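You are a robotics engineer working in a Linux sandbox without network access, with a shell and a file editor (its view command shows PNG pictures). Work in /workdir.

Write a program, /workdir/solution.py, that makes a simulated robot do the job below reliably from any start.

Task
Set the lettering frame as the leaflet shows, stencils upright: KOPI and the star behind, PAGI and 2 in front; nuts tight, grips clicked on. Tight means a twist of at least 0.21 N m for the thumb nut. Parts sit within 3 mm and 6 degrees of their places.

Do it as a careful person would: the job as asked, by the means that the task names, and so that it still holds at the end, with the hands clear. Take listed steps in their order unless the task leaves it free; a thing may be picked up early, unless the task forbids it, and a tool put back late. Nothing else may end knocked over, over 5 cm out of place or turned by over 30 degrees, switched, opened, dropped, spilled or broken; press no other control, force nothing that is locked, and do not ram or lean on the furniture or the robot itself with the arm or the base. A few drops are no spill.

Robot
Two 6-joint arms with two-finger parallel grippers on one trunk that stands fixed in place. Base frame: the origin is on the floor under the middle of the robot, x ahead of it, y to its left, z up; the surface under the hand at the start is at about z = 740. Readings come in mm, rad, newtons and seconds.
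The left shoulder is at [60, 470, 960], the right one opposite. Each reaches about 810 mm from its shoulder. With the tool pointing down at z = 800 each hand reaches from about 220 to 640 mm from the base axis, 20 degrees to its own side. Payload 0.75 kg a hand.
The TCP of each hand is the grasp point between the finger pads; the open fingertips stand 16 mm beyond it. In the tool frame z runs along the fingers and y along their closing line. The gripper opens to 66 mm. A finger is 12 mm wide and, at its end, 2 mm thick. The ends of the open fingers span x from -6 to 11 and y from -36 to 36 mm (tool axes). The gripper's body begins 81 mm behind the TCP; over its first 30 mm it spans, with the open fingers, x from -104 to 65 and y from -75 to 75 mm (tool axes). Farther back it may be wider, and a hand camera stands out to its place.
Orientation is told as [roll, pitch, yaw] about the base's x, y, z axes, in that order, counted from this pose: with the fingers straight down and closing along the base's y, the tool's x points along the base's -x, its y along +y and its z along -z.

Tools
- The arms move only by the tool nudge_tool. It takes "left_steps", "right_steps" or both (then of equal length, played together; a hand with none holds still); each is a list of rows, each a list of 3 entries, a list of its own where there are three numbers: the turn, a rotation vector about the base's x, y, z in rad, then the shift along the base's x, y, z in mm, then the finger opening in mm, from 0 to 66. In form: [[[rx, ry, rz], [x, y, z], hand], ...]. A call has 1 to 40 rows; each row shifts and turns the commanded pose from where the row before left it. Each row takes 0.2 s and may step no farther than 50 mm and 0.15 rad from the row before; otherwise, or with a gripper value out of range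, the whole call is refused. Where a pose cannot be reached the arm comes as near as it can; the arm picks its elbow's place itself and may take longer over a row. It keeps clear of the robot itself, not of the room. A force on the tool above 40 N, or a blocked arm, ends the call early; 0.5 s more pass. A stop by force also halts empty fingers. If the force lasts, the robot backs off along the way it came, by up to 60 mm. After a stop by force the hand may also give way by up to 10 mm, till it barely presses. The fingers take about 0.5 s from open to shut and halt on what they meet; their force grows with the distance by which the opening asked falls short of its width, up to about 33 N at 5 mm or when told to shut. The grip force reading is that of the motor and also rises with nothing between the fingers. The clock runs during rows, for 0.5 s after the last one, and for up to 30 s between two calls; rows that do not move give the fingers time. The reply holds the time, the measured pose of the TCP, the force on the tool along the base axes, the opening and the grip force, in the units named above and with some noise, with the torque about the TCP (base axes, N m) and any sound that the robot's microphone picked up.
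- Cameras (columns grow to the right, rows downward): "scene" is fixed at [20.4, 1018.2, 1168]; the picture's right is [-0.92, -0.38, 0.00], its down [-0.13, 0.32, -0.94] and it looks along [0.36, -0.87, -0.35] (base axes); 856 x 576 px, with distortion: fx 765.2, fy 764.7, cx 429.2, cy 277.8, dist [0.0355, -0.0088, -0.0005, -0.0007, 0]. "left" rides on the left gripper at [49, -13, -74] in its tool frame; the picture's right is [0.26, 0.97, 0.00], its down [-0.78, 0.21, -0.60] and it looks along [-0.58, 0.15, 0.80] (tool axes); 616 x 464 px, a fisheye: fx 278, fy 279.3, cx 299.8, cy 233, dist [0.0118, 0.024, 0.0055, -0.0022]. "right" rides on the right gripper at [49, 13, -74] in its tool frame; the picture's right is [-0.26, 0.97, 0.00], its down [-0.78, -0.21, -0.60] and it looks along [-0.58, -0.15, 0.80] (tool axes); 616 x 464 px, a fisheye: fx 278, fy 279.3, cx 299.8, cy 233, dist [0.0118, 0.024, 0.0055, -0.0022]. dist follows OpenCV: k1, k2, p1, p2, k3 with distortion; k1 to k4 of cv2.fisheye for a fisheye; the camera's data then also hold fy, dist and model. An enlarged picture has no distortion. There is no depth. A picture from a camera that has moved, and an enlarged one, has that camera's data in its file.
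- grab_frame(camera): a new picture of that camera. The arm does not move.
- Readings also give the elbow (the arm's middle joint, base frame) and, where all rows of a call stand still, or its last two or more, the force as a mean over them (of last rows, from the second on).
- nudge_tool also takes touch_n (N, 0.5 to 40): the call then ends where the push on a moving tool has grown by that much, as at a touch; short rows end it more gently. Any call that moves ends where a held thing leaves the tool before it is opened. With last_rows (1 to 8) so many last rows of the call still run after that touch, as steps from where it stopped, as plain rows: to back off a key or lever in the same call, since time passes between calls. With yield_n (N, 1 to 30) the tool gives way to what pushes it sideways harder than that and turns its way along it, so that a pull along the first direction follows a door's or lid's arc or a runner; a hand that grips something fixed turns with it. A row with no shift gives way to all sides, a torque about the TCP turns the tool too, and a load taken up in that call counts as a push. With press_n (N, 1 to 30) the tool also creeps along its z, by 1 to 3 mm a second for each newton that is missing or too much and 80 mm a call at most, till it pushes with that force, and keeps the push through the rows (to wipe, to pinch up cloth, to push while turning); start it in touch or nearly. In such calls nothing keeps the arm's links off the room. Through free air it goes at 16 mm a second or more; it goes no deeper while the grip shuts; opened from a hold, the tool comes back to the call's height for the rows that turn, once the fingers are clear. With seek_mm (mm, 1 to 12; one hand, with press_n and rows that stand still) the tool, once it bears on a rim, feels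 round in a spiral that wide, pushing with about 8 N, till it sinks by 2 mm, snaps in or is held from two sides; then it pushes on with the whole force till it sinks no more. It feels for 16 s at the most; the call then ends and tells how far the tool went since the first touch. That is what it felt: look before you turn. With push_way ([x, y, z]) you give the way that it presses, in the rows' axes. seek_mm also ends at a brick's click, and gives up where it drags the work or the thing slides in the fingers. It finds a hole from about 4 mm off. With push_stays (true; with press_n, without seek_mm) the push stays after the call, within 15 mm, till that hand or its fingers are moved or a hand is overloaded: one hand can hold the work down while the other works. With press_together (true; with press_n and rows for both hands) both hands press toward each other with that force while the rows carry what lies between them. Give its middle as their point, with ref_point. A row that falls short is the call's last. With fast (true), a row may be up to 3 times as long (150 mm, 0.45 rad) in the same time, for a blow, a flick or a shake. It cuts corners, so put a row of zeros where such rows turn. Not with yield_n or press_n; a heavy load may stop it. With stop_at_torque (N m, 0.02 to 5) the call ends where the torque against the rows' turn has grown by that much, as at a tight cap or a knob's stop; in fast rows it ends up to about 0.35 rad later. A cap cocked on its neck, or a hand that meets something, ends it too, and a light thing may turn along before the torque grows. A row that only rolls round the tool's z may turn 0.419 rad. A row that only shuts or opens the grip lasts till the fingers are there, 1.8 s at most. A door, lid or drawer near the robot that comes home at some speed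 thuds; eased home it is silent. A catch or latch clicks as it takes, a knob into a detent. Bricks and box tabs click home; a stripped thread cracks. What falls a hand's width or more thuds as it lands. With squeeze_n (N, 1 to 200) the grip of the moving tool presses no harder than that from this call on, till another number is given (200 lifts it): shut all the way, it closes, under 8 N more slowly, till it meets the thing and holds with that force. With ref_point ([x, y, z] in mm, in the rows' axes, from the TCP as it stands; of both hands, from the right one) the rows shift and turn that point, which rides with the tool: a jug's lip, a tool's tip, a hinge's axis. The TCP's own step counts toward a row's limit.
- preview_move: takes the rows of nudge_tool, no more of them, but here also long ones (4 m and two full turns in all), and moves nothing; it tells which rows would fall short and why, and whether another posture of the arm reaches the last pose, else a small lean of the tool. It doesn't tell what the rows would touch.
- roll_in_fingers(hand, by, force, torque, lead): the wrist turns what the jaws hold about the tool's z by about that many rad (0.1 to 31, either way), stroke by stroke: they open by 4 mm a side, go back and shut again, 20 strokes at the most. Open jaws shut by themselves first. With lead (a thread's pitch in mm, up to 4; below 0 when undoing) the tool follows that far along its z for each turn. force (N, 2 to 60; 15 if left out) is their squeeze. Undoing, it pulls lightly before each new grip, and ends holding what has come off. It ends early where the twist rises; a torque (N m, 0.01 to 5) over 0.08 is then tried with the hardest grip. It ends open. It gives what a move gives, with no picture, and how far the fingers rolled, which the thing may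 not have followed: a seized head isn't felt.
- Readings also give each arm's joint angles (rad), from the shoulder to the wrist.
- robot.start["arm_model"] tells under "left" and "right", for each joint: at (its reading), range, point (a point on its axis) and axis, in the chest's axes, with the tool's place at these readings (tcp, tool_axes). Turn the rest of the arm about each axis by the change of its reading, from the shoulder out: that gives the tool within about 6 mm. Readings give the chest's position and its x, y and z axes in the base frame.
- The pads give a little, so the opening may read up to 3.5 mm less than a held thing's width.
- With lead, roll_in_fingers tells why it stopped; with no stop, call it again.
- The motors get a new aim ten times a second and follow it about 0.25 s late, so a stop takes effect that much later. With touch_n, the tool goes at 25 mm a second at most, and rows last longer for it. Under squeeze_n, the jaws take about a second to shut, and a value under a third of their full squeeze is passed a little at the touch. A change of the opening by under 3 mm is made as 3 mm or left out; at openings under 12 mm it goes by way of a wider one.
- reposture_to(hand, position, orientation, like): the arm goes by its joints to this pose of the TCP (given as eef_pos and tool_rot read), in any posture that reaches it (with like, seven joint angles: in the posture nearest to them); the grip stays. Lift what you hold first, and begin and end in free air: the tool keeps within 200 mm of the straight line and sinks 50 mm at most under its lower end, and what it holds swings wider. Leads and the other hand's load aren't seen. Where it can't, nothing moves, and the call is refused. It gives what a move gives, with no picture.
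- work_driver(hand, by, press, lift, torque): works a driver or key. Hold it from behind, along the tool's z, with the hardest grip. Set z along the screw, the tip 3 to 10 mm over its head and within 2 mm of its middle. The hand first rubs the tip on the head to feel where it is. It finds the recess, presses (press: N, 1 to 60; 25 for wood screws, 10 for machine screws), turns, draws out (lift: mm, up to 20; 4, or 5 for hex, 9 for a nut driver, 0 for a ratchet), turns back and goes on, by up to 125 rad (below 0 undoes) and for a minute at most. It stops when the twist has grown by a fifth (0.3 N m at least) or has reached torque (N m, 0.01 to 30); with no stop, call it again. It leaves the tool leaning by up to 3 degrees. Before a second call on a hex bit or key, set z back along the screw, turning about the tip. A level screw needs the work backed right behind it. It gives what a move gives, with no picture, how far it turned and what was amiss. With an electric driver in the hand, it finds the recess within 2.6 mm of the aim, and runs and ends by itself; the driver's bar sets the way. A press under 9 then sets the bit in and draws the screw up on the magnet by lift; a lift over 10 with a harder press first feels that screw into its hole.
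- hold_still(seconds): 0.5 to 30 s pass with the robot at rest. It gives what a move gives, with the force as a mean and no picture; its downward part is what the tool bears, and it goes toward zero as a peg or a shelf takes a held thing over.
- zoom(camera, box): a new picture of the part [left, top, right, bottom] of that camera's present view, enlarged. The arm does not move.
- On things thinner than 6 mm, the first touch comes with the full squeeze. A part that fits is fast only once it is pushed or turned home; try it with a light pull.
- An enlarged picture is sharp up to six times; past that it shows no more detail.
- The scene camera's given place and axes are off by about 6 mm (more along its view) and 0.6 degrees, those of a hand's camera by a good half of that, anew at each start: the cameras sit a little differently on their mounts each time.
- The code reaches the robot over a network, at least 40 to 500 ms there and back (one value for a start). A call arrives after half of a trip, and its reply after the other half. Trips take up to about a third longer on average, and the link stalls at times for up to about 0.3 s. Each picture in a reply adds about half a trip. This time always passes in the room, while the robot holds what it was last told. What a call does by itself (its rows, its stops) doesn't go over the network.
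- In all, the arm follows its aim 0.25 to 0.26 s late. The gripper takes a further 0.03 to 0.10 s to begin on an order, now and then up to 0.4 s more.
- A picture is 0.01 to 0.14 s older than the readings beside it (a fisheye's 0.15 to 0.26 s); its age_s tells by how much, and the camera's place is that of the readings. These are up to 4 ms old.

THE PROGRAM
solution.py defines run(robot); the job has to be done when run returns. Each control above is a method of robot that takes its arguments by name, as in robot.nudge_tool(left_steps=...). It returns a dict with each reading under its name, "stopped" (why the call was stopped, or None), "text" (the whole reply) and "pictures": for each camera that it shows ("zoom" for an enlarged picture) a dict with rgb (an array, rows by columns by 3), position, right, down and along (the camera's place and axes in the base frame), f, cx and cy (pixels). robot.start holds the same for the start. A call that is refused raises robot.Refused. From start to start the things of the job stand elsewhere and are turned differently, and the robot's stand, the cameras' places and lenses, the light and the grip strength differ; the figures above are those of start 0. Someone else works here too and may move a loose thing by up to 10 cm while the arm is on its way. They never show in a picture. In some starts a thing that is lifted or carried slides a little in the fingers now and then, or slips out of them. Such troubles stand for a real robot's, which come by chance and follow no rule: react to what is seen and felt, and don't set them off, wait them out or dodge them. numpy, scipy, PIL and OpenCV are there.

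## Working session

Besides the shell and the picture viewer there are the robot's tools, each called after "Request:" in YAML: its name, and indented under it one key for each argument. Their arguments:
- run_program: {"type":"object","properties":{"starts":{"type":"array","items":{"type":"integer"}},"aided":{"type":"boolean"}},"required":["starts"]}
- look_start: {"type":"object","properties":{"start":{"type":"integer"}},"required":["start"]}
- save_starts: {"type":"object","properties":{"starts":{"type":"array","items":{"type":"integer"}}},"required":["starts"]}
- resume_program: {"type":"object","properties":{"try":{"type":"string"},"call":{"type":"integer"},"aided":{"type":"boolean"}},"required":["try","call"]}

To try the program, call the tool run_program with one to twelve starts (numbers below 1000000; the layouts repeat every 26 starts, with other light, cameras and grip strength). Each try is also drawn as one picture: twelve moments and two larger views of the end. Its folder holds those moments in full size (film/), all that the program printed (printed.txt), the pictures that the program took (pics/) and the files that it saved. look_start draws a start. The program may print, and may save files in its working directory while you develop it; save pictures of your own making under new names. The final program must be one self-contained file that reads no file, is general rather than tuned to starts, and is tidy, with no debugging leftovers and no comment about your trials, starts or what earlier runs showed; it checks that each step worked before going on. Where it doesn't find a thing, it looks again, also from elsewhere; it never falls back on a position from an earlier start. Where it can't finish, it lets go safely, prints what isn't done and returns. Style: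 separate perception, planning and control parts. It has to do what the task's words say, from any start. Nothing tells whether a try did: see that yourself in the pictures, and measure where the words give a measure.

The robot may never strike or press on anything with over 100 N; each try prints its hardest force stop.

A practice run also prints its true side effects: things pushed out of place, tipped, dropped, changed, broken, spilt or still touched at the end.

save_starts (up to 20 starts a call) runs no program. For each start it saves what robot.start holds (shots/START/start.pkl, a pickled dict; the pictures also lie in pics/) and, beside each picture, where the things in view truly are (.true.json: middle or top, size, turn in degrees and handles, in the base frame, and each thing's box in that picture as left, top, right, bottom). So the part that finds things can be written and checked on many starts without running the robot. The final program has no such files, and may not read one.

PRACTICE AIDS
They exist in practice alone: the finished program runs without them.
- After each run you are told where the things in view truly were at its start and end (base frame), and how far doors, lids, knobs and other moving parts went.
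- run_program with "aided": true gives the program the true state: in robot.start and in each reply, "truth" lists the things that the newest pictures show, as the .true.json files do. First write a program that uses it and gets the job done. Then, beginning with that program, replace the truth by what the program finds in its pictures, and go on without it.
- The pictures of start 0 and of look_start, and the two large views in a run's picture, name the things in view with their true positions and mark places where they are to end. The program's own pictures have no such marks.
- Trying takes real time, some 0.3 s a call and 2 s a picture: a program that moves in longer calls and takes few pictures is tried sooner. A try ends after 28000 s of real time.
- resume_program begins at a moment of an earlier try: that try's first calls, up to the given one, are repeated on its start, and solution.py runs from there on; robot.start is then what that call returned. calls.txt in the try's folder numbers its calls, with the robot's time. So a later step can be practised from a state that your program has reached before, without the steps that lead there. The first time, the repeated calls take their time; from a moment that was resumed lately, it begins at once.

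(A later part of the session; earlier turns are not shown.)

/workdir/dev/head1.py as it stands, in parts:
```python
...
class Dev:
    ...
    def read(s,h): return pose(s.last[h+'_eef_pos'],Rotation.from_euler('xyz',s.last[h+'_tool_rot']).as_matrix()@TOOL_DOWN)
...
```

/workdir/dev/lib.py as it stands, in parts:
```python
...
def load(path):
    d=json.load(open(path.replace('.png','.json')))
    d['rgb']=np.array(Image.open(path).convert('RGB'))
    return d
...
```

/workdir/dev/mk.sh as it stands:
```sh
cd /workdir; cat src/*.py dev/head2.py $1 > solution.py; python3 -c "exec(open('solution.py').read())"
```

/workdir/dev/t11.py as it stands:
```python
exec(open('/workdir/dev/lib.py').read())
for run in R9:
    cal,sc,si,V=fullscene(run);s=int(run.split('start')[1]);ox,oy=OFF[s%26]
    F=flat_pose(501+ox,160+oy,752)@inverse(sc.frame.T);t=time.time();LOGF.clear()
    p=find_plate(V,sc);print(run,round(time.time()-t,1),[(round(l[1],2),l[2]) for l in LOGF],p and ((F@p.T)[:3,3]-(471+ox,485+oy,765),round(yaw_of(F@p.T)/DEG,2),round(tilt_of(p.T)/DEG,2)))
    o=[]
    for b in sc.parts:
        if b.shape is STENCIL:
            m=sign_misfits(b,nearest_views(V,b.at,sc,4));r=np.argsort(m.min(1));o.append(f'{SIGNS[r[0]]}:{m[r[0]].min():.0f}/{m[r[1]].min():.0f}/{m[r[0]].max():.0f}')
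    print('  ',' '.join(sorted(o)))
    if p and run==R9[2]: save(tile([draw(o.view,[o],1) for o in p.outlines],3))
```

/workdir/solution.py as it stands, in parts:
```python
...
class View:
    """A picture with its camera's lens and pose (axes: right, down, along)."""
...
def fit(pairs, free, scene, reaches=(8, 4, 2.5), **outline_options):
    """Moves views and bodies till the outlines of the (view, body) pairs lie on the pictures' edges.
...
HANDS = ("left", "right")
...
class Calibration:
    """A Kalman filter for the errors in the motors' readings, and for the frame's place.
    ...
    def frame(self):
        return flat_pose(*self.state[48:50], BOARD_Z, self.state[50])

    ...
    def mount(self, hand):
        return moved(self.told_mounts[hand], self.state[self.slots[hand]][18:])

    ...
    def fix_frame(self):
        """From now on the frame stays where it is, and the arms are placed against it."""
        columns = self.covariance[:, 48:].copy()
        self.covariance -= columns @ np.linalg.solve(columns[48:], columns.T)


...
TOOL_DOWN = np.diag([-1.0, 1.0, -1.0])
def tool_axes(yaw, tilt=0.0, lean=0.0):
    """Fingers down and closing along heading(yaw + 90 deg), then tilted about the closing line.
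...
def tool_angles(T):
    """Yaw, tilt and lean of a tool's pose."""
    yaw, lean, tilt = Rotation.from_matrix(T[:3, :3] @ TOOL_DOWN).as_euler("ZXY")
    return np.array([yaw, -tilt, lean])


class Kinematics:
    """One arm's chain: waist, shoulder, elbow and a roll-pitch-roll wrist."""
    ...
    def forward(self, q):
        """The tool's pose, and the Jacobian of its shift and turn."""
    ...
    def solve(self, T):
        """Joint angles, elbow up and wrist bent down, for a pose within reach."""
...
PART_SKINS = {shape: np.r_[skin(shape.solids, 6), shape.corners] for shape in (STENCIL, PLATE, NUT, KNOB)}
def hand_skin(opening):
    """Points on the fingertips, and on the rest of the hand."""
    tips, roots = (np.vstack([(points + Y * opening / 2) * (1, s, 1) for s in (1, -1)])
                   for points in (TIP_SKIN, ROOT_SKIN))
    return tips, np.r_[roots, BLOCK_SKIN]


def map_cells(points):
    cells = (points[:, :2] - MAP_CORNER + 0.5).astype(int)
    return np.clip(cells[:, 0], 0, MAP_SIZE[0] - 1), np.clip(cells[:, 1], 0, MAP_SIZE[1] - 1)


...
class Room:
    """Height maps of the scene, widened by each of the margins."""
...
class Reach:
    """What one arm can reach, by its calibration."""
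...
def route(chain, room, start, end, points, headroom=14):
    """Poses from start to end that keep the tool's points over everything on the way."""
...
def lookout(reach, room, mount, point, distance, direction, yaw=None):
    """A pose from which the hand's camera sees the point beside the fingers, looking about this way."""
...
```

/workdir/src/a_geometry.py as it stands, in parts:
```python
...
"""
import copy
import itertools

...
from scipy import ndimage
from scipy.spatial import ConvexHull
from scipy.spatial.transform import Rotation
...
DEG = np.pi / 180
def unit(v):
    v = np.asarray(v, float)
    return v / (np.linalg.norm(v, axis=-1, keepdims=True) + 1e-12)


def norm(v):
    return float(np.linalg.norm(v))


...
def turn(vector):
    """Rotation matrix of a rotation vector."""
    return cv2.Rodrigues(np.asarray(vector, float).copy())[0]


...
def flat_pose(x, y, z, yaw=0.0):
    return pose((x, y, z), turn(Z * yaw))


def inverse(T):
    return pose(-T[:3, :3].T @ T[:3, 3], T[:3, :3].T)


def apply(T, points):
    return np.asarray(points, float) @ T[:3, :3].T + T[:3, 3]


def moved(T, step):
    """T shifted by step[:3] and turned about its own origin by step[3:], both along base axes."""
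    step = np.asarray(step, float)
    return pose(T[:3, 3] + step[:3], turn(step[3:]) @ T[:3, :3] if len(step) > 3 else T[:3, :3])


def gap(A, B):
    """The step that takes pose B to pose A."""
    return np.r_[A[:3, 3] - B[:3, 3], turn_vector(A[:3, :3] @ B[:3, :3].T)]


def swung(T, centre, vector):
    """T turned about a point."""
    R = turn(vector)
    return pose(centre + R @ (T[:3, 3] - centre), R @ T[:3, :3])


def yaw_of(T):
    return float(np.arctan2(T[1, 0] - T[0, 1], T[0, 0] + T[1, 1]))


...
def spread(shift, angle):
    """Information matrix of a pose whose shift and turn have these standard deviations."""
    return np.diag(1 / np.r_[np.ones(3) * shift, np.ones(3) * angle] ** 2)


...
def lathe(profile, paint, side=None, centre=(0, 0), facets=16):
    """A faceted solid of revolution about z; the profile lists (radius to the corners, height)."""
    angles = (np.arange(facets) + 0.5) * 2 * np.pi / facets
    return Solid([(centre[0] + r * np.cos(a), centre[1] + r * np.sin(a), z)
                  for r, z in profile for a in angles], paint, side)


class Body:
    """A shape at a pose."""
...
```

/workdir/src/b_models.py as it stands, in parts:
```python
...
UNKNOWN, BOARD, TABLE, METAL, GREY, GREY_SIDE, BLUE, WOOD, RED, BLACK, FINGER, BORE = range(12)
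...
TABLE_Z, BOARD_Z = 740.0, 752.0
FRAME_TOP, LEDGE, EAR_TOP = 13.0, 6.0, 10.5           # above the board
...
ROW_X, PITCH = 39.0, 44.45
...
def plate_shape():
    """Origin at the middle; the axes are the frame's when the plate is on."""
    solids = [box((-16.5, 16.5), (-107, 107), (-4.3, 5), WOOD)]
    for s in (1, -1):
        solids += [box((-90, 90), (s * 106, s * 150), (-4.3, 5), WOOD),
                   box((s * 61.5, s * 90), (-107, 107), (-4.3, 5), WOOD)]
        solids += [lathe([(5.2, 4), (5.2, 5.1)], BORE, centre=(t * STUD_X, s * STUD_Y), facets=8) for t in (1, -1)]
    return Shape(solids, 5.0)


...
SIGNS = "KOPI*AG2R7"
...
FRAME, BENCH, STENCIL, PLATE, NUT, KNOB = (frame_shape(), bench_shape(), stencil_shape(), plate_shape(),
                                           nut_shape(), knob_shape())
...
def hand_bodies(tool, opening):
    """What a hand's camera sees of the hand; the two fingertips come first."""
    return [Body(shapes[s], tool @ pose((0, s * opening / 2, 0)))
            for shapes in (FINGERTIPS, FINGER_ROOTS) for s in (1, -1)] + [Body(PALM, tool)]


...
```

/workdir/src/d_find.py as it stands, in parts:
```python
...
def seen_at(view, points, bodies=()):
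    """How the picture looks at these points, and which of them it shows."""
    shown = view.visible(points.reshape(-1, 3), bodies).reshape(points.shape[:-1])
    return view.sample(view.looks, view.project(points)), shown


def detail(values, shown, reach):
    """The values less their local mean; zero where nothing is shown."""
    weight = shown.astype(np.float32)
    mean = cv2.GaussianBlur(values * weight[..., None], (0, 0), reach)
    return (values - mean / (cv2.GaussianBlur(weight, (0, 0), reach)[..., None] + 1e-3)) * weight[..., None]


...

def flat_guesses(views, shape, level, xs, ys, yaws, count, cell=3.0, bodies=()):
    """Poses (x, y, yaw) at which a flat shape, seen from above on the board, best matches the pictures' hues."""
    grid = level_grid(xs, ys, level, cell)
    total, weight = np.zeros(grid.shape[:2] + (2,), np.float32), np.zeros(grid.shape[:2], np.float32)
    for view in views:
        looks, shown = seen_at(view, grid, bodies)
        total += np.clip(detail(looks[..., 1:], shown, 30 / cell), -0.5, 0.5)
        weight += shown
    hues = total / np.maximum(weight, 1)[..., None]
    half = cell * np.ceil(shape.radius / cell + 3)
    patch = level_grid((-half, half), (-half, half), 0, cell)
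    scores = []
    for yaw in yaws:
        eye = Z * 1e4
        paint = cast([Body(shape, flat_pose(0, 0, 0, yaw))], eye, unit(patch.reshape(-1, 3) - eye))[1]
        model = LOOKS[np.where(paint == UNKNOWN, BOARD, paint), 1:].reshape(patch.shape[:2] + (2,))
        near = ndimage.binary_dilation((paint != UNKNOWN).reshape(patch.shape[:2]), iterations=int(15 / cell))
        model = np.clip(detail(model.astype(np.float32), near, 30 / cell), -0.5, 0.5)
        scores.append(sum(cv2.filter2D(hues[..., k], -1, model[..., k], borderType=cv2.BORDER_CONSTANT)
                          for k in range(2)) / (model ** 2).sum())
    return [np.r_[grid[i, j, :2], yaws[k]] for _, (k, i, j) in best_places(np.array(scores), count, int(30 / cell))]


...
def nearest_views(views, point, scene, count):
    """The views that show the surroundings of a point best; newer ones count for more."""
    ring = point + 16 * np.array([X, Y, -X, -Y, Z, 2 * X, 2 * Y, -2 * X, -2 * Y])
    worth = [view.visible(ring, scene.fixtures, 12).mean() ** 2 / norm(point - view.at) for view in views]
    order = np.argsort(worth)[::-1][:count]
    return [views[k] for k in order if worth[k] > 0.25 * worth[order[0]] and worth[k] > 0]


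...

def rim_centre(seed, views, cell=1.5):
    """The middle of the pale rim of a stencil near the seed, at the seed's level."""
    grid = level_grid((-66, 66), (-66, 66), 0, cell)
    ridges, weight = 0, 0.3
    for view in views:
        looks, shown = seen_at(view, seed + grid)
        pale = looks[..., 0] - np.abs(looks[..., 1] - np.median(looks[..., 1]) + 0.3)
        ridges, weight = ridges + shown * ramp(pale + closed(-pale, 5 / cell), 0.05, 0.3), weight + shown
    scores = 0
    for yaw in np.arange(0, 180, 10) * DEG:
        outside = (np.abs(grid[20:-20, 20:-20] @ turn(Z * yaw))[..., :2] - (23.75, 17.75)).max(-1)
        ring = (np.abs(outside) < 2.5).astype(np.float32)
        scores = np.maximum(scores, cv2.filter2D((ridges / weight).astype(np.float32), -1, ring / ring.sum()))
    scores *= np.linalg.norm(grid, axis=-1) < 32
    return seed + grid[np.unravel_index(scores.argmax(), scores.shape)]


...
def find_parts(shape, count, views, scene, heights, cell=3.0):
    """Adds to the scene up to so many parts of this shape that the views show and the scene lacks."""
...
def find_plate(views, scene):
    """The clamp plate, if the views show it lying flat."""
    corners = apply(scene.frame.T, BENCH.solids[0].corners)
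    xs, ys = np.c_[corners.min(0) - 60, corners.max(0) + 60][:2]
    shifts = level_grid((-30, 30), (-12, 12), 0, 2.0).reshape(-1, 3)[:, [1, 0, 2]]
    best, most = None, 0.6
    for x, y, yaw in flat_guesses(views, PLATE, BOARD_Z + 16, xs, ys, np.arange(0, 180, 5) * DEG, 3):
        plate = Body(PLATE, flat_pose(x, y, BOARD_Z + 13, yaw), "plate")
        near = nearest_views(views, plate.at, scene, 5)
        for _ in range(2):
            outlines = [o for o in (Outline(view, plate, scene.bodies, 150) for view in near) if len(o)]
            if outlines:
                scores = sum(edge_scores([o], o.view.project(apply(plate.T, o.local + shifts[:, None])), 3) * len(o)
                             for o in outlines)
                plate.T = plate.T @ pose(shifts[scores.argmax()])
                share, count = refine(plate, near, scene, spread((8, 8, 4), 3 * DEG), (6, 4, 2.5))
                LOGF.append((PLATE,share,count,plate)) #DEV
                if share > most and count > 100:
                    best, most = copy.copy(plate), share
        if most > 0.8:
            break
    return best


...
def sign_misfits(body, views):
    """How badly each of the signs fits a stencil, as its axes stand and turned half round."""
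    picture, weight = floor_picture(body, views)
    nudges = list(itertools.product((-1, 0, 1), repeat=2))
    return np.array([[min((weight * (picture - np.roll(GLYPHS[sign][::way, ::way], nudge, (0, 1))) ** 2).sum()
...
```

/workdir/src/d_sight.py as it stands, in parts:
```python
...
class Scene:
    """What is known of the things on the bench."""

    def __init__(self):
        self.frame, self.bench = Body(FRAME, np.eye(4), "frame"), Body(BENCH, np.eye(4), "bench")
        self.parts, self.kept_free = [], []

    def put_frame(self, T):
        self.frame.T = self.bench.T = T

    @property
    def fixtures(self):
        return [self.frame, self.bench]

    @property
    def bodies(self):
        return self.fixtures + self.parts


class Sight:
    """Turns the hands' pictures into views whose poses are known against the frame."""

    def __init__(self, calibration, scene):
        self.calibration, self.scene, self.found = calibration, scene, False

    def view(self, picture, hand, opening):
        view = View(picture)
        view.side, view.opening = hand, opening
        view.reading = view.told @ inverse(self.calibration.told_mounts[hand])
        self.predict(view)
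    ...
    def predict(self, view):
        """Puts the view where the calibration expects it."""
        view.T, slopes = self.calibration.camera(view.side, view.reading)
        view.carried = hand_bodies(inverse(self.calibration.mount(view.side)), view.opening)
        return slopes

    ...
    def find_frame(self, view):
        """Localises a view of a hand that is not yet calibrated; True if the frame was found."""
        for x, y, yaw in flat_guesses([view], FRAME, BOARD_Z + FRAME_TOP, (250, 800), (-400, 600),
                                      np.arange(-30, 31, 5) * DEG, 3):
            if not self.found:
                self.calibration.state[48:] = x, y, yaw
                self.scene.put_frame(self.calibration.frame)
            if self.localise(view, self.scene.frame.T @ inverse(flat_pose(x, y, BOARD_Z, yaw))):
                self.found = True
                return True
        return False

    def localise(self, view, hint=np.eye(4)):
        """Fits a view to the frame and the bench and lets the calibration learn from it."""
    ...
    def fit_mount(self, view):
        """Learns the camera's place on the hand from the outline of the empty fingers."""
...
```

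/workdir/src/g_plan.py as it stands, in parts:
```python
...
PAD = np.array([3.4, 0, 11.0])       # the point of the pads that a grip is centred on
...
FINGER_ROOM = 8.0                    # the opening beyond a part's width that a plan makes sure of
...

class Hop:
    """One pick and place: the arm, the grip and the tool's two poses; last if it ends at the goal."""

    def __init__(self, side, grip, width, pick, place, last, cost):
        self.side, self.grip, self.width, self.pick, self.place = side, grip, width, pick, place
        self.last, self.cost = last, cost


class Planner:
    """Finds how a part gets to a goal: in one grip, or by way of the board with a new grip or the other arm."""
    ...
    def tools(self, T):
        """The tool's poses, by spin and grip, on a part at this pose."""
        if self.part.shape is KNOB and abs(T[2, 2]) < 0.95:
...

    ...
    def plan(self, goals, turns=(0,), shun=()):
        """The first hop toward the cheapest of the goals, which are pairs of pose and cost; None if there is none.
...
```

View /workdir/dev/a.png

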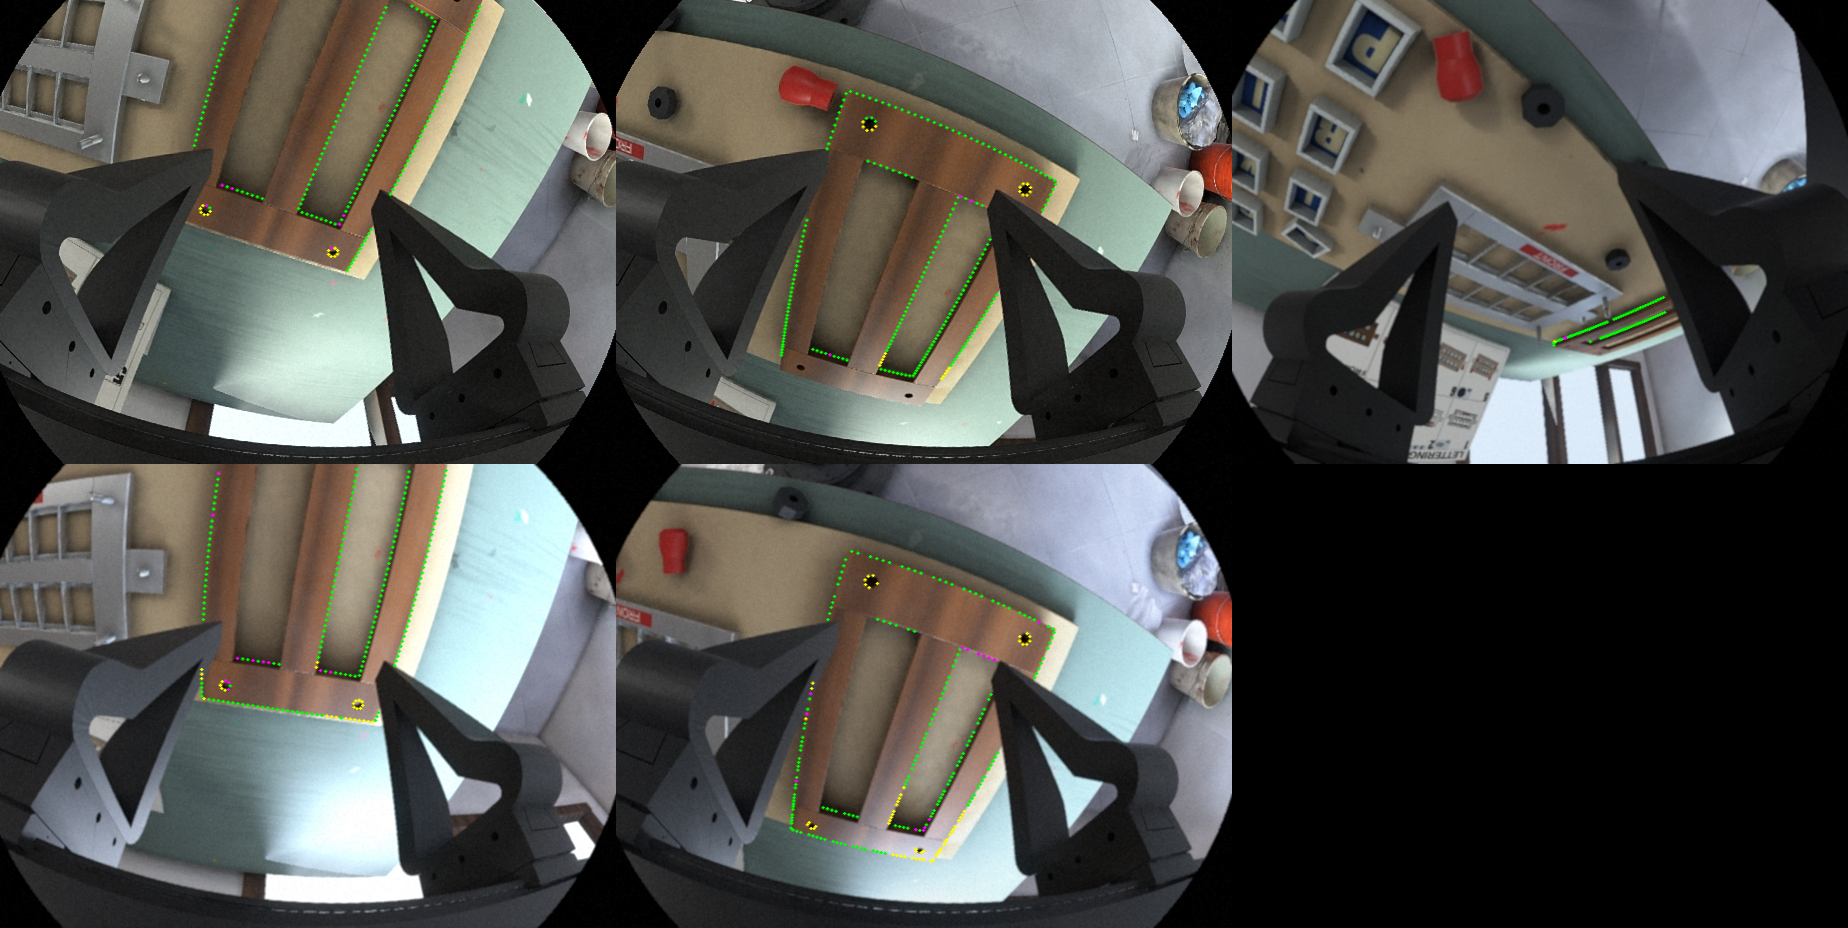

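```bash
cd /workdir && python3 - <<'E'
s=open('src/d_find.py').read()
s=s.replace("def flat_guesses(views, shape, level, xs, ys, yaws, count, cell=3.0, bodies=()):","def flat_guesses(views, shape, level, xs, ys, yaws, count, contrast=0.5, cell=3.0):")
s=s.replace("looks, shown = seen_at(view, grid, bodies)\n        total += np.clip(detail(looks[..., 1:], shown, 30 / cell), -0.5, 0.5)","looks, shown = seen_at(view, grid)\n        total += np.clip(detail(looks[..., 1:], shown, 30 / cell), -contrast, contrast)")
s=s.replace("np.arange(0, 180, 5) * DEG, 3):","np.arange(0, 180, 5) * DEG, 4, 0.08):")
open('src/d_find.py','w').write(s)
s=open('src/b_models.py').read()
s=s.replace("lathe([(5.2, 4), (5.2, 5.1)], BORE","lathe([(4.6, 4), (4.6, 5.1)], BORE")
open('src/b_models.py','w').write(s)
E
python3 dev/t11.py | grep 009
cat > src/h_arm.py <<'E'


# =====================================================================================
# Control: the arms
# =====================================================================================

OPEN = 66.0
JOINT_FRICTION = np.array([3, 12, 4, 4, 2, 3]) * 1e-3     # how far a joint trails for its friction, roughly
JOINT_JITTER = np.array([1.3, 4, 6, 3, 5, 3]) * 1e-3


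class Link:
    """The calls to the robot, and its newest readings."""

    def __init__(self, robot):
        self.robot, self.readings = robot, robot.start

    def call(self, name, **arguments):
        self.readings = getattr(self.robot, name)(**arguments)
        return self.readings

    def pose(self, side):
        angles = Rotation.from_euler("xyz", self.readings[side + "_tool_rot"])
        return pose(self.readings[side + "_eef_pos"], angles.as_matrix() @ TOOL_DOWN)

    def picture(self, side):
        return self.robot.grab_frame(camera=side)["pictures"][side]


class Lag:
    """Learns how far each joint trails its aim: a slowly changing part, and friction against its last turn."""

    def __init__(self):
        self.state = np.c_[np.zeros(6), JOINT_FRICTION]
        self.covariance = np.array([np.diag([0.015, 0.3 * friction]) ** 2 for friction in JOINT_FRICTION])
        self.way = np.zeros(6)

    def expect(self, step):
        """The lag after the joints have turned by this step."""
        self.way = np.clip(self.way + step / 0.004, -1, 1)
        self.forget(0.006 * np.sqrt(norm(step)))
        return self.state[:, 0] + self.state[:, 1] * self.way

    def forget(self, spread_added):
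        self.covariance[:, 0, 0] += spread_added ** 2

    def learn(self, lag):
        slopes = np.c_[np.ones(6), self.way]
        shared = np.einsum("jab,jb->ja", self.covariance, slopes)
        gain = shared / ((shared * slopes).sum(1) + JOINT_JITTER ** 2)[:, None]
        self.state += gain * (lag - (self.state * slopes).sum(1))[:, None]
        self.covariance -= gain[:, :, None] * shared[:, None, :]


def paced(poses, shift, angle):
    """Poses along a path, evenly spaced and no farther apart than this, easing in and out."""
    steps = [gap(b, a) for a, b in zip(poses, poses[1:])]
    marks = np.r_[0, np.cumsum([max(norm(s[:3]) / shift, norm(s[3:]) / angle, 1e-6) for s in steps])]
    count = int(marks[-1]) + 1
    weights = np.r_[0.5, np.ones(count - 1), 0.5] if count > 2 else np.ones(count)
    spaced = []
    for mark in np.cumsum(weights) / weights.sum() * marks[-1]:
        k = min(np.searchsorted(marks, mark), len(steps)) - 1
        spaced.append(moved(poses[k], steps[k] * min((mark - marks[k]) / (marks[k + 1] - marks[k]), 1)))
    return spaced


class Arm:
    """Moves one hand to true poses; its joints are soft, so it aims past them by what it trails."""

    def __init__(self, link, calibration, side):
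        self.link, self.calibration, self.side = link, calibration, side
        self.chain, self.lag = calibration.chains[side], Lag()
        self.aim, self.asked = link.pose(side), OPEN
        self.load, self.grip = None, None       # the part in the fingers, and the tool's pose in its axes

    @property
    def reading(self):
        return self.link.pose(self.side)

    @property
    def tool(self):
        return self.calibration.tool(self.side, self.reading)

    @property
    def opening(self):
        return self.link.readings[self.side + "_opening"]

    @property
    def force(self):
        return np.array(self.link.readings[self.side + "_contact_force"])

    def send(self, aims, openings, **options):
        """Plays the aims as rows; returns why the robot stopped early, or None."""
        rows = []
        for aim, opening in zip(aims, openings):
            step = gap(aim, self.aim)
            count = int(max(norm(step[:3]) / 49, norm(step[3:]) / 0.148)) + 1
            rows += [[(step[3:] / count).tolist(), (step[:3] / count).tolist(), float(opening)]] * count
            self.aim, self.asked = aim, opening
        for first in range(0, len(rows), 40):
            stopped = self.link.call("nudge_tool", **{self.side + "_steps": rows[first:first + 40]}, **options)["stopped"]
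            ALOG.append(dict(side=self.side,aim=self.aim,reading=self.reading,way=self.lag.way.copy(),state=self.lag.state.copy(),force=self.force,moment=self.link.readings[self.side+'_moment'],opening=self.opening,stopped=stopped,t=self.link.readings['time'],n=len(rows),load=self.load is not None,learn=False)) #DEV
            if stopped:
                print('stopped:',stopped) #DEV
                self.lose_aim()
                return stopped
        return None

    def lose_aim(self):
        """After the robot has changed its aim by itself."""
        self.aim = self.reading
        self.lag.forget(0.015)

    def aims(self, tools):
        """What to command so that the tool goes through these poses."""
        aims, before = [], self.chain.solve(self.reading)
        for tool in tools:
            reading = self.calibration.reading(self.side, tool)
            q = self.chain.solve(reading)
            aims.append(moved(reading, self.chain.forward(q)[1] @ self.lag.expect(q - before)))
            before = q
        return aims

    def follow(self, tools, opening=None, speed=40, free=True, **options):
        """Goes through the poses; free tells that the hand will touch nothing."""
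        aims = self.aims(paced([self.tool] + list(tools), speed, min(speed / 250, 0.14)))
        stopped = self.send(aims, [self.asked if opening is None else opening] * len(aims), **options)
        if free and not stopped:
            jacobian = self.chain.forward(self.chain.solve(self.reading))[1]
            self.lag.learn(np.linalg.solve(jacobian, gap(self.aim, self.reading)))
            ALOG[-1]['learn']=True;ALOG[-1]['err']=gap(self.tool,tools[-1]) #DEV
        return stopped

    def settle(self, tool, side=1.0, height=2.0, angle=1.0 * DEG, tries=8):
        """Goes to a pose close by and corrects itself till it is this near; returns the miss that is left."""
        for attempt in range(tries):
            miss = gap(self.tool, tool)
            if max(norm(miss[:2]) / side, abs(miss[2]) / height, norm(miss[3:]) / angle) < 1 + 0.1 * attempt:
                break
            self.follow([tool], speed=12)
        return gap(self.tool, tool)

    def fingers(self, opening, **options):
        return self.send([self.aim], [opening], **options)
ALOG=[] #DEV
E
cat > src/i_work.py <<'E'


# =====================================================================================
# Control: looking, picking and placing
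# =====================================================================================

class Trouble(Exception):
    """A step did not work."""


class Bench:
    """The robot's two hands at the bench, with what it knows of the scene."""

    def __init__(self, robot):
        self.link, start = Link(robot), robot.start
        chains = {side: Kinematics(start["arm_model"][side], np.array(start["chest position"])) for side in HANDS}
        mounts = {side: inverse(self.link.pose(side)) @ View(start["pictures"][side]).told for side in HANDS}
        self.calibration, self.scene = Calibration(chains, mounts), Scene()
        self.sight = Sight(self.calibration, self.scene)
        self.arms = {side: Arm(self.link, self.calibration, side) for side in HANDS}
        self.views, self.ground = [], None

    def reach(self, arm):
        return Reach(self.calibration, arm.side)

    def room(self):
        return Room(self.scene)

    def heights(self, points):
        return self.ground[map_cells(points)]

    # ---------------------------------------------------------------- moving

    def travel(self, arm, tool, opening=None, headroom=14):
        """Takes a hand, and what it holds, to a pose over everything on the way; the other hand makes room."""
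        for other in self.arms.values():
            if other is not arm:
                self.park(other)
        self.glide(arm, tool, opening, headroom)

    def glide(self, arm, tool, opening, headroom):
        points = np.vstack(hand_skin(max(arm.asked, opening or 0)))
        if arm.load:
            points = np.r_[points, apply(inverse(arm.grip), PART_SKINS[arm.load.shape])]
        if arm.follow(route(arm.chain, self.room(), arm.tool, tool, points, headroom), opening):
            raise Trouble("the hand was stopped on its way")

    def park(self, arm):
        home = pose((300, arm.chain.shoulder[1] * 0.9, 960), tool_axes(0))
        if norm(arm.tool[:3, 3] - home[:3, 3]) > 40:
            self.glide(arm, home, OPEN, 40)

    # ---------------------------------------------------------------- seeing

    def picture(self, arm):
        """A new view from a hand's camera, placed against the frame."""
        view = self.sight.view(self.link.picture(arm.side), arm.side, arm.opening, arm.load, arm.grip)
        if not arm.load and arm.opening > 45:
            self.sight.fit_mount(view)
        view.placed = self.sight.localise(view) if arm.side in self.sight.calibrated else self.sight.find_frame(view)
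        VLOG.append(view);view.t=self.link.readings['time'];view.parts=[(b.name,b.T.copy()) for b in self.scene.parts] #DEV
        self.views = self.views[-29:] + [view]
        return view

    def look(self, arm, point, distance, direction=-Z, yaw=None, headroom=14):
        """A view of a point, or None if this hand can't get one."""
        tool = lookout(self.reach(arm), self.room(), self.calibration.mount(arm.side), point, distance, direction, yaw)
        if tool is None:
            return None
        self.travel(arm, tool, OPEN, headroom)
        return self.picture(arm)

    def refit(self, part, views):
        """Fits a resting part to new views; True if they show it there."""
        probe = Body(part.shape, part.T)
        tilt = 0.7 * DEG if abs(part.T[2, 2]) > 0.995 else 4 * DEG
        with self.scene.without(part):
            merit = refit(probe, views, self.scene, spread((2.5, 2.5, 0.7), (tilt, tilt, 5 * DEG)))
        part.merit=merit #DEV
        if merit > 0.5:
            part.T = probe.T
        return merit > 0.5

    # ---------------------------------------------------------------- picking and placing

    def pick(self, part, hop):
        arm, opening = self.arms[hop.side], min(hop.width + FINGER_ROOM + 5, OPEN)
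        grip = inverse(part.T) @ hop.pick
        way_up = unit(Z - hop.pick[2, 1] * hop.pick[:3, 1])
        self.travel(arm, moved(hop.pick, 40 * way_up), opening)
        before=part.T.copy() #DEV
        seen = self.refit(part, [self.picture(arm)])
        say('pick',part.name,hop.side,hop.width,angs(hop.pick),'seen',round(part.merit,2),gap(part.T,before)[:3]) #DEV
        if not seen:
            raise Trouble("the part is not where it was")
        tool = part.T @ grip
        arm.settle(moved(tool, 16 * way_up), 2.0, 5.0, 2 * DEG)
        miss = arm.settle(tool, 1.3, 1.7, 1.5 * DEG)
        grip = inverse(part.T) @ arm.tool
        arm.fingers(0)
        say('  miss',miss[:3],miss[3:]/DEG,'opening',arm.opening,'shift',gap(inverse(part.T)@arm.tool,grip)[:3]) #DEV
        if not -4.5 < arm.opening - hop.width < 3:
            arm.fingers(opening)
            arm.follow([moved(tool, 40 * way_up)])
            raise Trouble("the fingers did not close on the part")
        arm.load, arm.grip = part, centred(inverse(part.T) @ arm.tool, hop.grip if part.shape in (STENCIL, PLATE) else inverse(part.T) @ tool)
        self.scene.parts.remove(part)
        arm.follow([moved(tool, 25 * Z)], speed=20)

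    def check_grip(self, arm):
        """Looks at how the part sits in the fingers."""
        view = self.picture(arm)
        before=arm.grip #DEV
        arm.grip, merit = self.sight.fit_grip(view, arm.load, arm.grip)
        d=gap(inverse(arm.grip),inverse(before));say('  grip',round(merit,2),d[:3],d[3:]/DEG,'view',view.placed,round(view.share,2),view.count,view.step[:3]) #DEV

    def release(self, arm, width, rise=35):
        part = arm.load
        part.T, arm.load = arm.tool @ inverse(arm.grip), None
        self.scene.parts.append(part)
        arm.fingers(min(width + FINGER_ROOM - 1, OPEN))
        arm.follow([moved(arm.tool, rise * Z)], speed=20)

    def place(self, hop, target):
        arm = self.arms[hop.side]
        self.travel(arm, moved(target @ arm.grip, 22 * Z))
        self.check_grip(arm)
        miss = arm.settle(moved(target @ arm.grip, 10 * Z), 0.9, 3.0, 1.0 * DEG)
        arm.follow([moved(target @ arm.grip, -2 * Z)], speed=5, free=False)
        m=gap(arm.tool,target@arm.grip);say('  place',angs(hop.place),'hover miss',miss[:3],'end miss',m[:3],m[3:]/DEG,arm.force) #DEV
        self.release(arm, hop.width)
def say(*a): #DEV
    with np.printoptions(precision=1,suppress=True,linewidth=200): SAID.append(' '.join(str(x) for x in a)) #DEV
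def angs(T): return (tool_angles(T)/DEG).round().astype(int) #DEV
SAID=[];VLOG=[] #DEV
E
python3 - <<'E'
s=open('/workdir/src/d_sight.py').read()
s=s.replace('''    @property
    def bodies(self):
        return self.fixtures + self.parts
''','''    @property
    def bodies(self):
        return self.fixtures + self.parts

    @contextlib.contextmanager
    def without(self, *parts):
        before, self.parts = self.parts, [part for part in self.parts if part not in parts]
        try:
            yield
        finally:
            self.parts = before + [part for part in self.parts if part not in before]
''')
s=s.replace('''        self.calibration, self.scene, self.found = calibration, scene, False

    def view(self, picture, hand, opening):
        view = View(picture)
        view.side, view.opening = hand, opening
''','''        self.calibration, self.scene, self.calibrated = calibration, scene, set()

    def view(self, picture, hand, opening, load=None, grip=None):
        view = View(picture)
        view.side, view.opening, view.load, view.grip = hand, opening, load, grip
''')
s=s.replace('''        view.carried = hand_bodies(inverse(self.calibration.mount(view.side)), view.opening)
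''','''        tool = inverse(self.calibration.mount(view.side))
        view.carried = hand_bodies(tool, view.opening)
        if view.load:
            view.carried.append(Body(view.load.shape, tool @ inverse(view.grip)))
''')
s=s.replace("            if not self.found:\n","            if not self.calibrated:\n").replace("                self.found = True\n","                self.calibrated.add(view.side)\n")
s+='''
    def fit_grip(self, view, part, grip):
        """The tool's pose in the axes of the part that it holds, as the view shows it, and the fit's merit."""
        probe, tool = copy.copy(view), self.tool(view)
        probe.carried = view.carried[:-1]
        held = Body(part.shape, tool @ inverse(grip))
        axes = np.kron(np.eye(2), tool[:3, :3])
        information = axes @ spread((2, 0.5, 2), np.array([1.5, 4, 1.5]) * DEG) @ axes.T
        merit = refit(held, [probe], self.scene, information, (12, 8, 4, 2.5), METAL)
        view.held=held #DEV
        return (inverse(held.T) @ tool if merit > 0.45 else grip), merit
'''
open('/workdir/src/d_sight.py','w').write(s)
s=open('/workdir/src/a_geometry.py').read()
s=s.replace("import copy\n","import contextlib\nimport copy\n")
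s=s.replace("from scipy.spatial import ConvexHull","from scipy.optimize import linear_sum_assignment\nfrom scipy.spatial import ConvexHull")
open('/workdir/src/a_geometry.py','w').write(s)
s=open('/workdir/src/d_find.py').read()
s=s.replace('''def rim_centre(''','''def refit(body, views, scene, information, reaches=(7, 4, 2.5), behind=UNKNOWN):
    """Fits a body to the views; returns the fit's merit from 0 to 1."""
    outlines, _ = fit([(view, body) for view in views], [(body, body.T, information)], scene.bodies, reaches,
                      limit=250, behind=behind)
    body.outlines = outlines #DEV
    misses = np.concatenate([np.where(o.found, o.misses(), 9) for o in outlines if len(o)] + [[9] * 5])
    distance = min(norm(view.at - body.at) for view in views)
    return float(np.exp(-0.5 * (misses / max(0.9, 130 / distance)) ** 2).mean())


def rim_centre(''')
open('/workdir/src/d_find.py','w').write(s)
s=open('/workdir/src/g_plan.py').read()
s=s.replace('''class Hop:''','''def centred(grip, planned):
    """The grip once the closing fingers have centred the part and squared it to the pads, as in the plan."""
    pad = apply(grip, PAD)
    grip = swung(grip, pad, np.cross(grip[:3, 1], planned[:3, 1]))
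    return moved(grip, planned[:3, 1] * ((planned[:3, 3] - pad) @ planned[:3, 1]))


class Hop:''')
open('/workdir/src/g_plan.py','w').write(s)
E
cat > src/j_job.py <<'E'


# =====================================================================================
# The job
# =====================================================================================

ROWS = {ROW_X: "KOPI*", -ROW_X: "PAGI2"}
STOCK = "".join(ROWS.values()) + "R7"
# What each hand looks at first: a place in the frame's axes, from how far, which way, and the tool's yaw.
FRAME_LOOKS = {"left": [((0, 0), 230, (0.5, -0.3, -1), None), ((-30, 60), 170, (0.8, -0.8, -1), None)],
               "right": [((-40, -60), 250, (0.4, 0.5, -1), None), ((-50, -120), 170, (0.8, 0.8, -1), None)]}
BENCH_LOOKS = {"left": [(-170, -20), (-170, 130), (-170, 290), (-10, 320)],
               "right": [(-170, -110), (-150, -270), (-150, -390), (-30, -330), (80, -270), (80, -390)]}


class Job(Bench):
    def on_frame(self, x, y, z=0.0):
        return self.scene.frame.T @ pose((x, y, z))

    def survey(self):
        start = self.link.robot.start
        for side in HANDS:
            view = self.sight.view(start["pictures"][side], side, self.arms[side].opening)
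            self.sight.fit_mount(view)
            if side == "left" and not self.sight.find_frame(view):
                raise Trouble("the frame was not found")
        for side in HANDS:
            arm = self.arms[side]
            for place, distance, direction, yaw in FRAME_LOOKS[side]:
                self.look(arm, self.on_frame(*place, 8)[:3, 3], distance, direction, yaw, 50)
                self.views[-1].against_frame = inverse(self.scene.frame.T) @ self.views[-1].T
            for place in BENCH_LOOKS[side]:
                self.look(arm, self.on_frame(*place, 8)[:3, 3], 200, -Z, 0, 50)
                self.views[-1].against_frame = inverse(self.scene.frame.T) @ self.views[-1].T
        self.calibration.fix_frame()
        for view in self.views:
            if view.placed:
                view.T = self.scene.frame.T @ view.against_frame
            else:
                self.sight.predict(view)
        self.ground = np.minimum(self.room().heights, BOARD_Z + FRAME_TOP)
        stencils = find_parts(STENCIL, len(STOCK), self.views, self.scene, self.heights)
        misfits = np.array([sign_misfits(s, nearest_views(self.views, s.at, self.scene, 4)) for s in stencils])
        misfits = misfits[:, [SIGNS.index(sign) for sign in STOCK]]
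        for row, column in zip(*linear_sum_assignment(misfits.min(2))):
            stencil = stencils[row]
            stencil.name = STOCK[column]
            if misfits[row, column].argmin() if stencil.name not in "IO" else abs(yaw_of(stencil.T)) > np.pi / 2:
                stencil.T = stencil.T @ flat_pose(0, 0, 0, np.pi)
        plate = find_plate(self.views, self.scene)
        if plate:
            self.scene.parts.append(plate)
        for shape, count, name in ((KNOB, 2, "grip"), (NUT, 4, "nut")):
            for part in find_parts(shape, count, self.views, self.scene, self.heights):
                part.name = name
        say('survey',[p.name for p in self.scene.parts],[int(v.placed) for v in self.views]) #DEV

    def bring(self, part, goals, turns=(0,)):
        """Moves a part on till a hand holds it in a grip that reaches a goal; returns that last hop."""
        for _ in range(4):
            with self.scene.without(part):
                hop = Planner(part, self.room(), [self.reach(arm) for arm in self.arms.values()]).plan(goals, turns)
            if hop is None:
                raise Trouble("no grip reaches")
            self.pick(part, hop)
            if hop.last:
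                return hop
            self.place(hop, hop.place @ inverse(hop.grip))
            ok=self.refit(part, [self.picture(self.arms[hop.side])])
            say('  lies',ok,round(part.merit,2),gap(part.T,hop.place @ inverse(hop.grip))[:3]) #DEV

    def set_stencil(self, sign, pocket):
        part = min((p for p in self.scene.parts if p.name == sign and not getattr(p,'set',0)), key=lambda p: norm(p.at - pocket[:3, 3]))
        hop = self.bring(part, [(moved(pocket, Z * rise), cost) for rise, cost in ((2, 0), (5, 0.5), (8, 1.3))])
        self.place(hop, hop.place @ inverse(hop.grip))
        part.T, part.set = pocket, True
        ok=self.refit(part, [self.picture(self.arms[hop.side])])
        m=gap(part.T,pocket);say('  seated',ok,round(part.merit,2),m[:3],m[3:]/DEG,'t',self.link.readings['time']) #DEV
E
cat > dev/tail.py <<'E'
import pickle,traceback,sys
def dump():
    V=[]
    for v in VLOG:
        d={k:getattr(v,k,None) for k in ('T','told','side','opening','grip','t','parts','placed','share','count','step','reading')};d['load']=v.load and v.load.name;V.append(d)
    pickle.dump(dict(A=ALOG,V=V),open('log.pkl','wb'));open('said.txt','w').write('\n'.join(SAID)+'\n')
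def run(robot):
    j=Job(robot)
    try: main(j)
    except Exception as e:
        say(traceback.format_exc()[-900:]);print('FAILED',repr(e))
    dump()
E
cat > dev/exp3.py <<'E'
def main(j):
    j.survey()
    for x,row in ROWS.items():
        for k,sign in enumerate(row): j.set_stencil(sign,j.on_frame(x,(2-k)*PITCH,14))
    for a in j.arms.values(): j.park(a)
E
echo 'cd /workdir; cat src/*.py dev/tail.py $1 > solution.py; python3 -c "exec(open(\"solution.py\").read())"' > dev/mk.sh; sh dev/mk.sh dev/exp3.py
```

```text
009_start28 1.0 [(0.81, 389), (0.81, 391)] (array([-0.15, -0.37,  0.53]), 90.0, 0.16)
009_start30 1.0 [(0.88, 587), (0.87, 584)] (array([0.02, 0.1 , 0.34]), 89.93, 0.1)
009_start36 1.0 [(0.9, 420), (0.9, 419)] (array([ 0.06,  0.31, -0.28]), 89.96, 0.06)
009_start39 1.0 [(0.92, 476), (0.92, 477)] (array([ 0.07, -0.12,  0.18]), 89.99, 0.47)
009_start45 2.3 [(0.79, 394), (0.79, 393), (0.25, 197), (0.25, 193), (0.46, 322), (0.68, 382), (0.27, 207), (0.68, 365)] (array([-0.06,  0.24, -0.07]), 90.06, 0.3)
009_start46 1.0 [(0.89, 419), (0.89, 420)] (array([ 0.3 ,  0.54, -1.06]), 89.91, 0.2)
009_start47 1.0 [(0.84, 402), (0.83, 399)] (array([-0.16, -0.08,  0.43]), 89.99, 0.14)
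009_start50 1.8 [(0.76, 355), (0.76, 357), (0.5, 315), (0.65, 342), (0.53, 199), (0.52, 198), (0.42, 284), (0.42, 306)] (array([-2.61,  0.05,  0.14]), 89.99, 0.84)
```

Request:
run_program:
  starts: [0,10]

```text
start 0: the program ran to its end; ended at 425 s after 259 calls; force stops 0; side effects: none; picture: runs/010_start0/film.png
truly, at the start (base frame, mm): letter k stencil middle [513.0, -162.0, 760.0], turned -90.0 degrees; letter o stencil middle [347.0, -234.0, 760.0], turned -90.0 degrees; letter p stencil middle [596.0, -90.0, 760.0], turned -90.0 degrees; letter i stencil middle [430.0, -162.0, 760.0], turned -90.0 degrees; star stencil middle [596.0, -234.0, 760.0], turned -90.0 degrees; letter p stencil middle [347.0, -90.0, 760.0], turned -90.0 degrees; letter a stencil middle [430.0, -234.0, 760.0], turned -90.0 degrees; letter g stencil middle [596.0, -162.0, 760.0], turned -90.0 degrees; letter i stencil middle [513.0, -90.0, 760.0], turned -90.0 degrees; number two stencil middle [347.0, -162.0, 760.0], turned -90.0 degrees; clamp plate middle [471.0, 485.0, 765.0], turned 0.0 degrees; thumb nut middle [292.0, 61.0, 750.0], turned -146.0 degrees; thumb nut middle [290.0, 229.0, 754.0], turned 89.0 degrees; thumb nut middle [376.0, 261.0, 760.0], turned -26.0 degrees; thumb nut middle [362.0, 16.0, 760.0], turned -115.0 degrees; lifting grip middle [337.0, 339.0, 765.0], turned -30.0 degrees
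truly, at the end (base frame, mm): letter k stencil middle [542.0, 248.0, 766.0], turned -90.0 degrees; letter o stencil middle [542.0, 204.0, 766.0], turned -90.0 degrees; letter p stencil middle [542.0, 159.0, 766.0], turned -90.0 degrees; letter i stencil middle [430.0, -162.0, 760.0], turned -90.0 degrees; star stencil middle [541.0, 71.0, 766.0], turned -90.0 degrees; letter p stencil middle [464.0, 249.0, 766.0], turned -90.0 degrees; letter a stencil middle [464.0, 204.0, 768.0], turned -90.0 degrees; letter g stencil middle [379.0, 146.0, 760.0], turned 0.0 degrees; letter i stencil middle [542.0, 114.0, 766.0], turned -90.0 degrees; number two stencil middle [347.0, -162.0, 760.0], turned -90.0 degrees; clamp plate middle [471.0, 485.0, 765.0], turned 0.0 degrees; thumb nut middle [292.0, 61.0, 750.0], turned -147.0 degrees; thumb nut middle [290.0, 229.0, 754.0], turned 89.0 degrees; thumb nut middle [376.0, 261.0, 760.0], turned -26.0 degrees; thumb nut middle [362.0, 16.0, 760.0], turned -115.0 degrees; lifting grip middle [341.0, 343.0, 765.0], turned 35.0 degrees
FAILED Trouble('the part is not where it was')

start 10: the program ran to its end; ended at 96 s after 47 calls; force stops 0; side effects: none; picture: runs/010_start10/film.png
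truly, at the start (base frame, mm): letter k stencil middle [504.0, -119.0, 760.0], turned 167.0 degrees; letter o stencil middle [347.0, -184.0, 760.0], turned -90.0 degrees; letter p stencil middle [596.0, -40.0, 760.0], turned -90.0 degrees; letter i stencil middle [430.0, -112.0, 760.0], turned -90.0 degrees; star stencil middle [615.0, -176.0, 760.0], turned -19.0 degrees; letter p stencil middle [347.0, -40.0, 760.0], turned -90.0 degrees; letter a stencil middle [430.0, -184.0, 760.0], turned -90.0 degrees; letter g stencil middle [596.0, -112.0, 760.0], turned -90.0 degrees; letter i stencil middle [513.0, -40.0, 760.0], turned -90.0 degrees; number two stencil middle [347.0, -112.0, 760.0], turned -90.0 degrees; clamp plate middle [471.0, 535.0, 765.0], turned 0.0 degrees; thumb nut middle [282.0, 305.0, 754.0], turned -89.0 degrees; thumb nut middle [359.0, 264.0, 760.0], turned 107.0 degrees; thumb nut middle [288.0, 234.0, 754.0], turned -47.0 degrees; thumb nut middle [289.0, 68.0, 754.0], turned 93.0 degrees; lifting grip middle [310.0, 394.0, 765.0], turned -87.0 degrees
truly, at the end (base frame, mm): letter k stencil middle [429.0, 22.0, 760.0], turned -179.0 degrees; letter o stencil middle [347.0, -184.0, 760.0], turned -90.0 degrees; letter p stencil middle [596.0, -40.0, 760.0], turned -90.0 degrees; letter i stencil middle [430.0, -112.0, 760.0], turned -90.0 degrees; star stencil middle [615.0, -176.0, 760.0], turned -19.0 degrees; letter p stencil middle [347.0, -40.0, 760.0], turned -90.0 degrees; letter a stencil middle [430.0, -184.0, 760.0], turned -90.0 degrees; letter g stencil middle [596.0, -112.0, 760.0], turned -90.0 degrees; letter i stencil middle [513.0, -40.0, 760.0], turned -90.0 degrees; number two stencil middle [347.0, -112.0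, 760.0], turned -90.0 degrees; clamp plate middle [471.0, 535.0, 765.0], turned 0.0 degrees; thumb nut middle [282.0, 305.0, 754.0], turned -89.0 degrees; thumb nut middle [359.0, 264.0, 760.0], turned 107.0 degrees; thumb nut middle [288.0, 234.0, 754.0], turned -47.0 degrees; thumb nut middle [289.0, 68.0, 754.0], turned 93.0 degrees; lifting grip middle [315.0, 393.0, 765.0], turned -21.0 degrees
FAILED Trouble('the part is not where it was')
```

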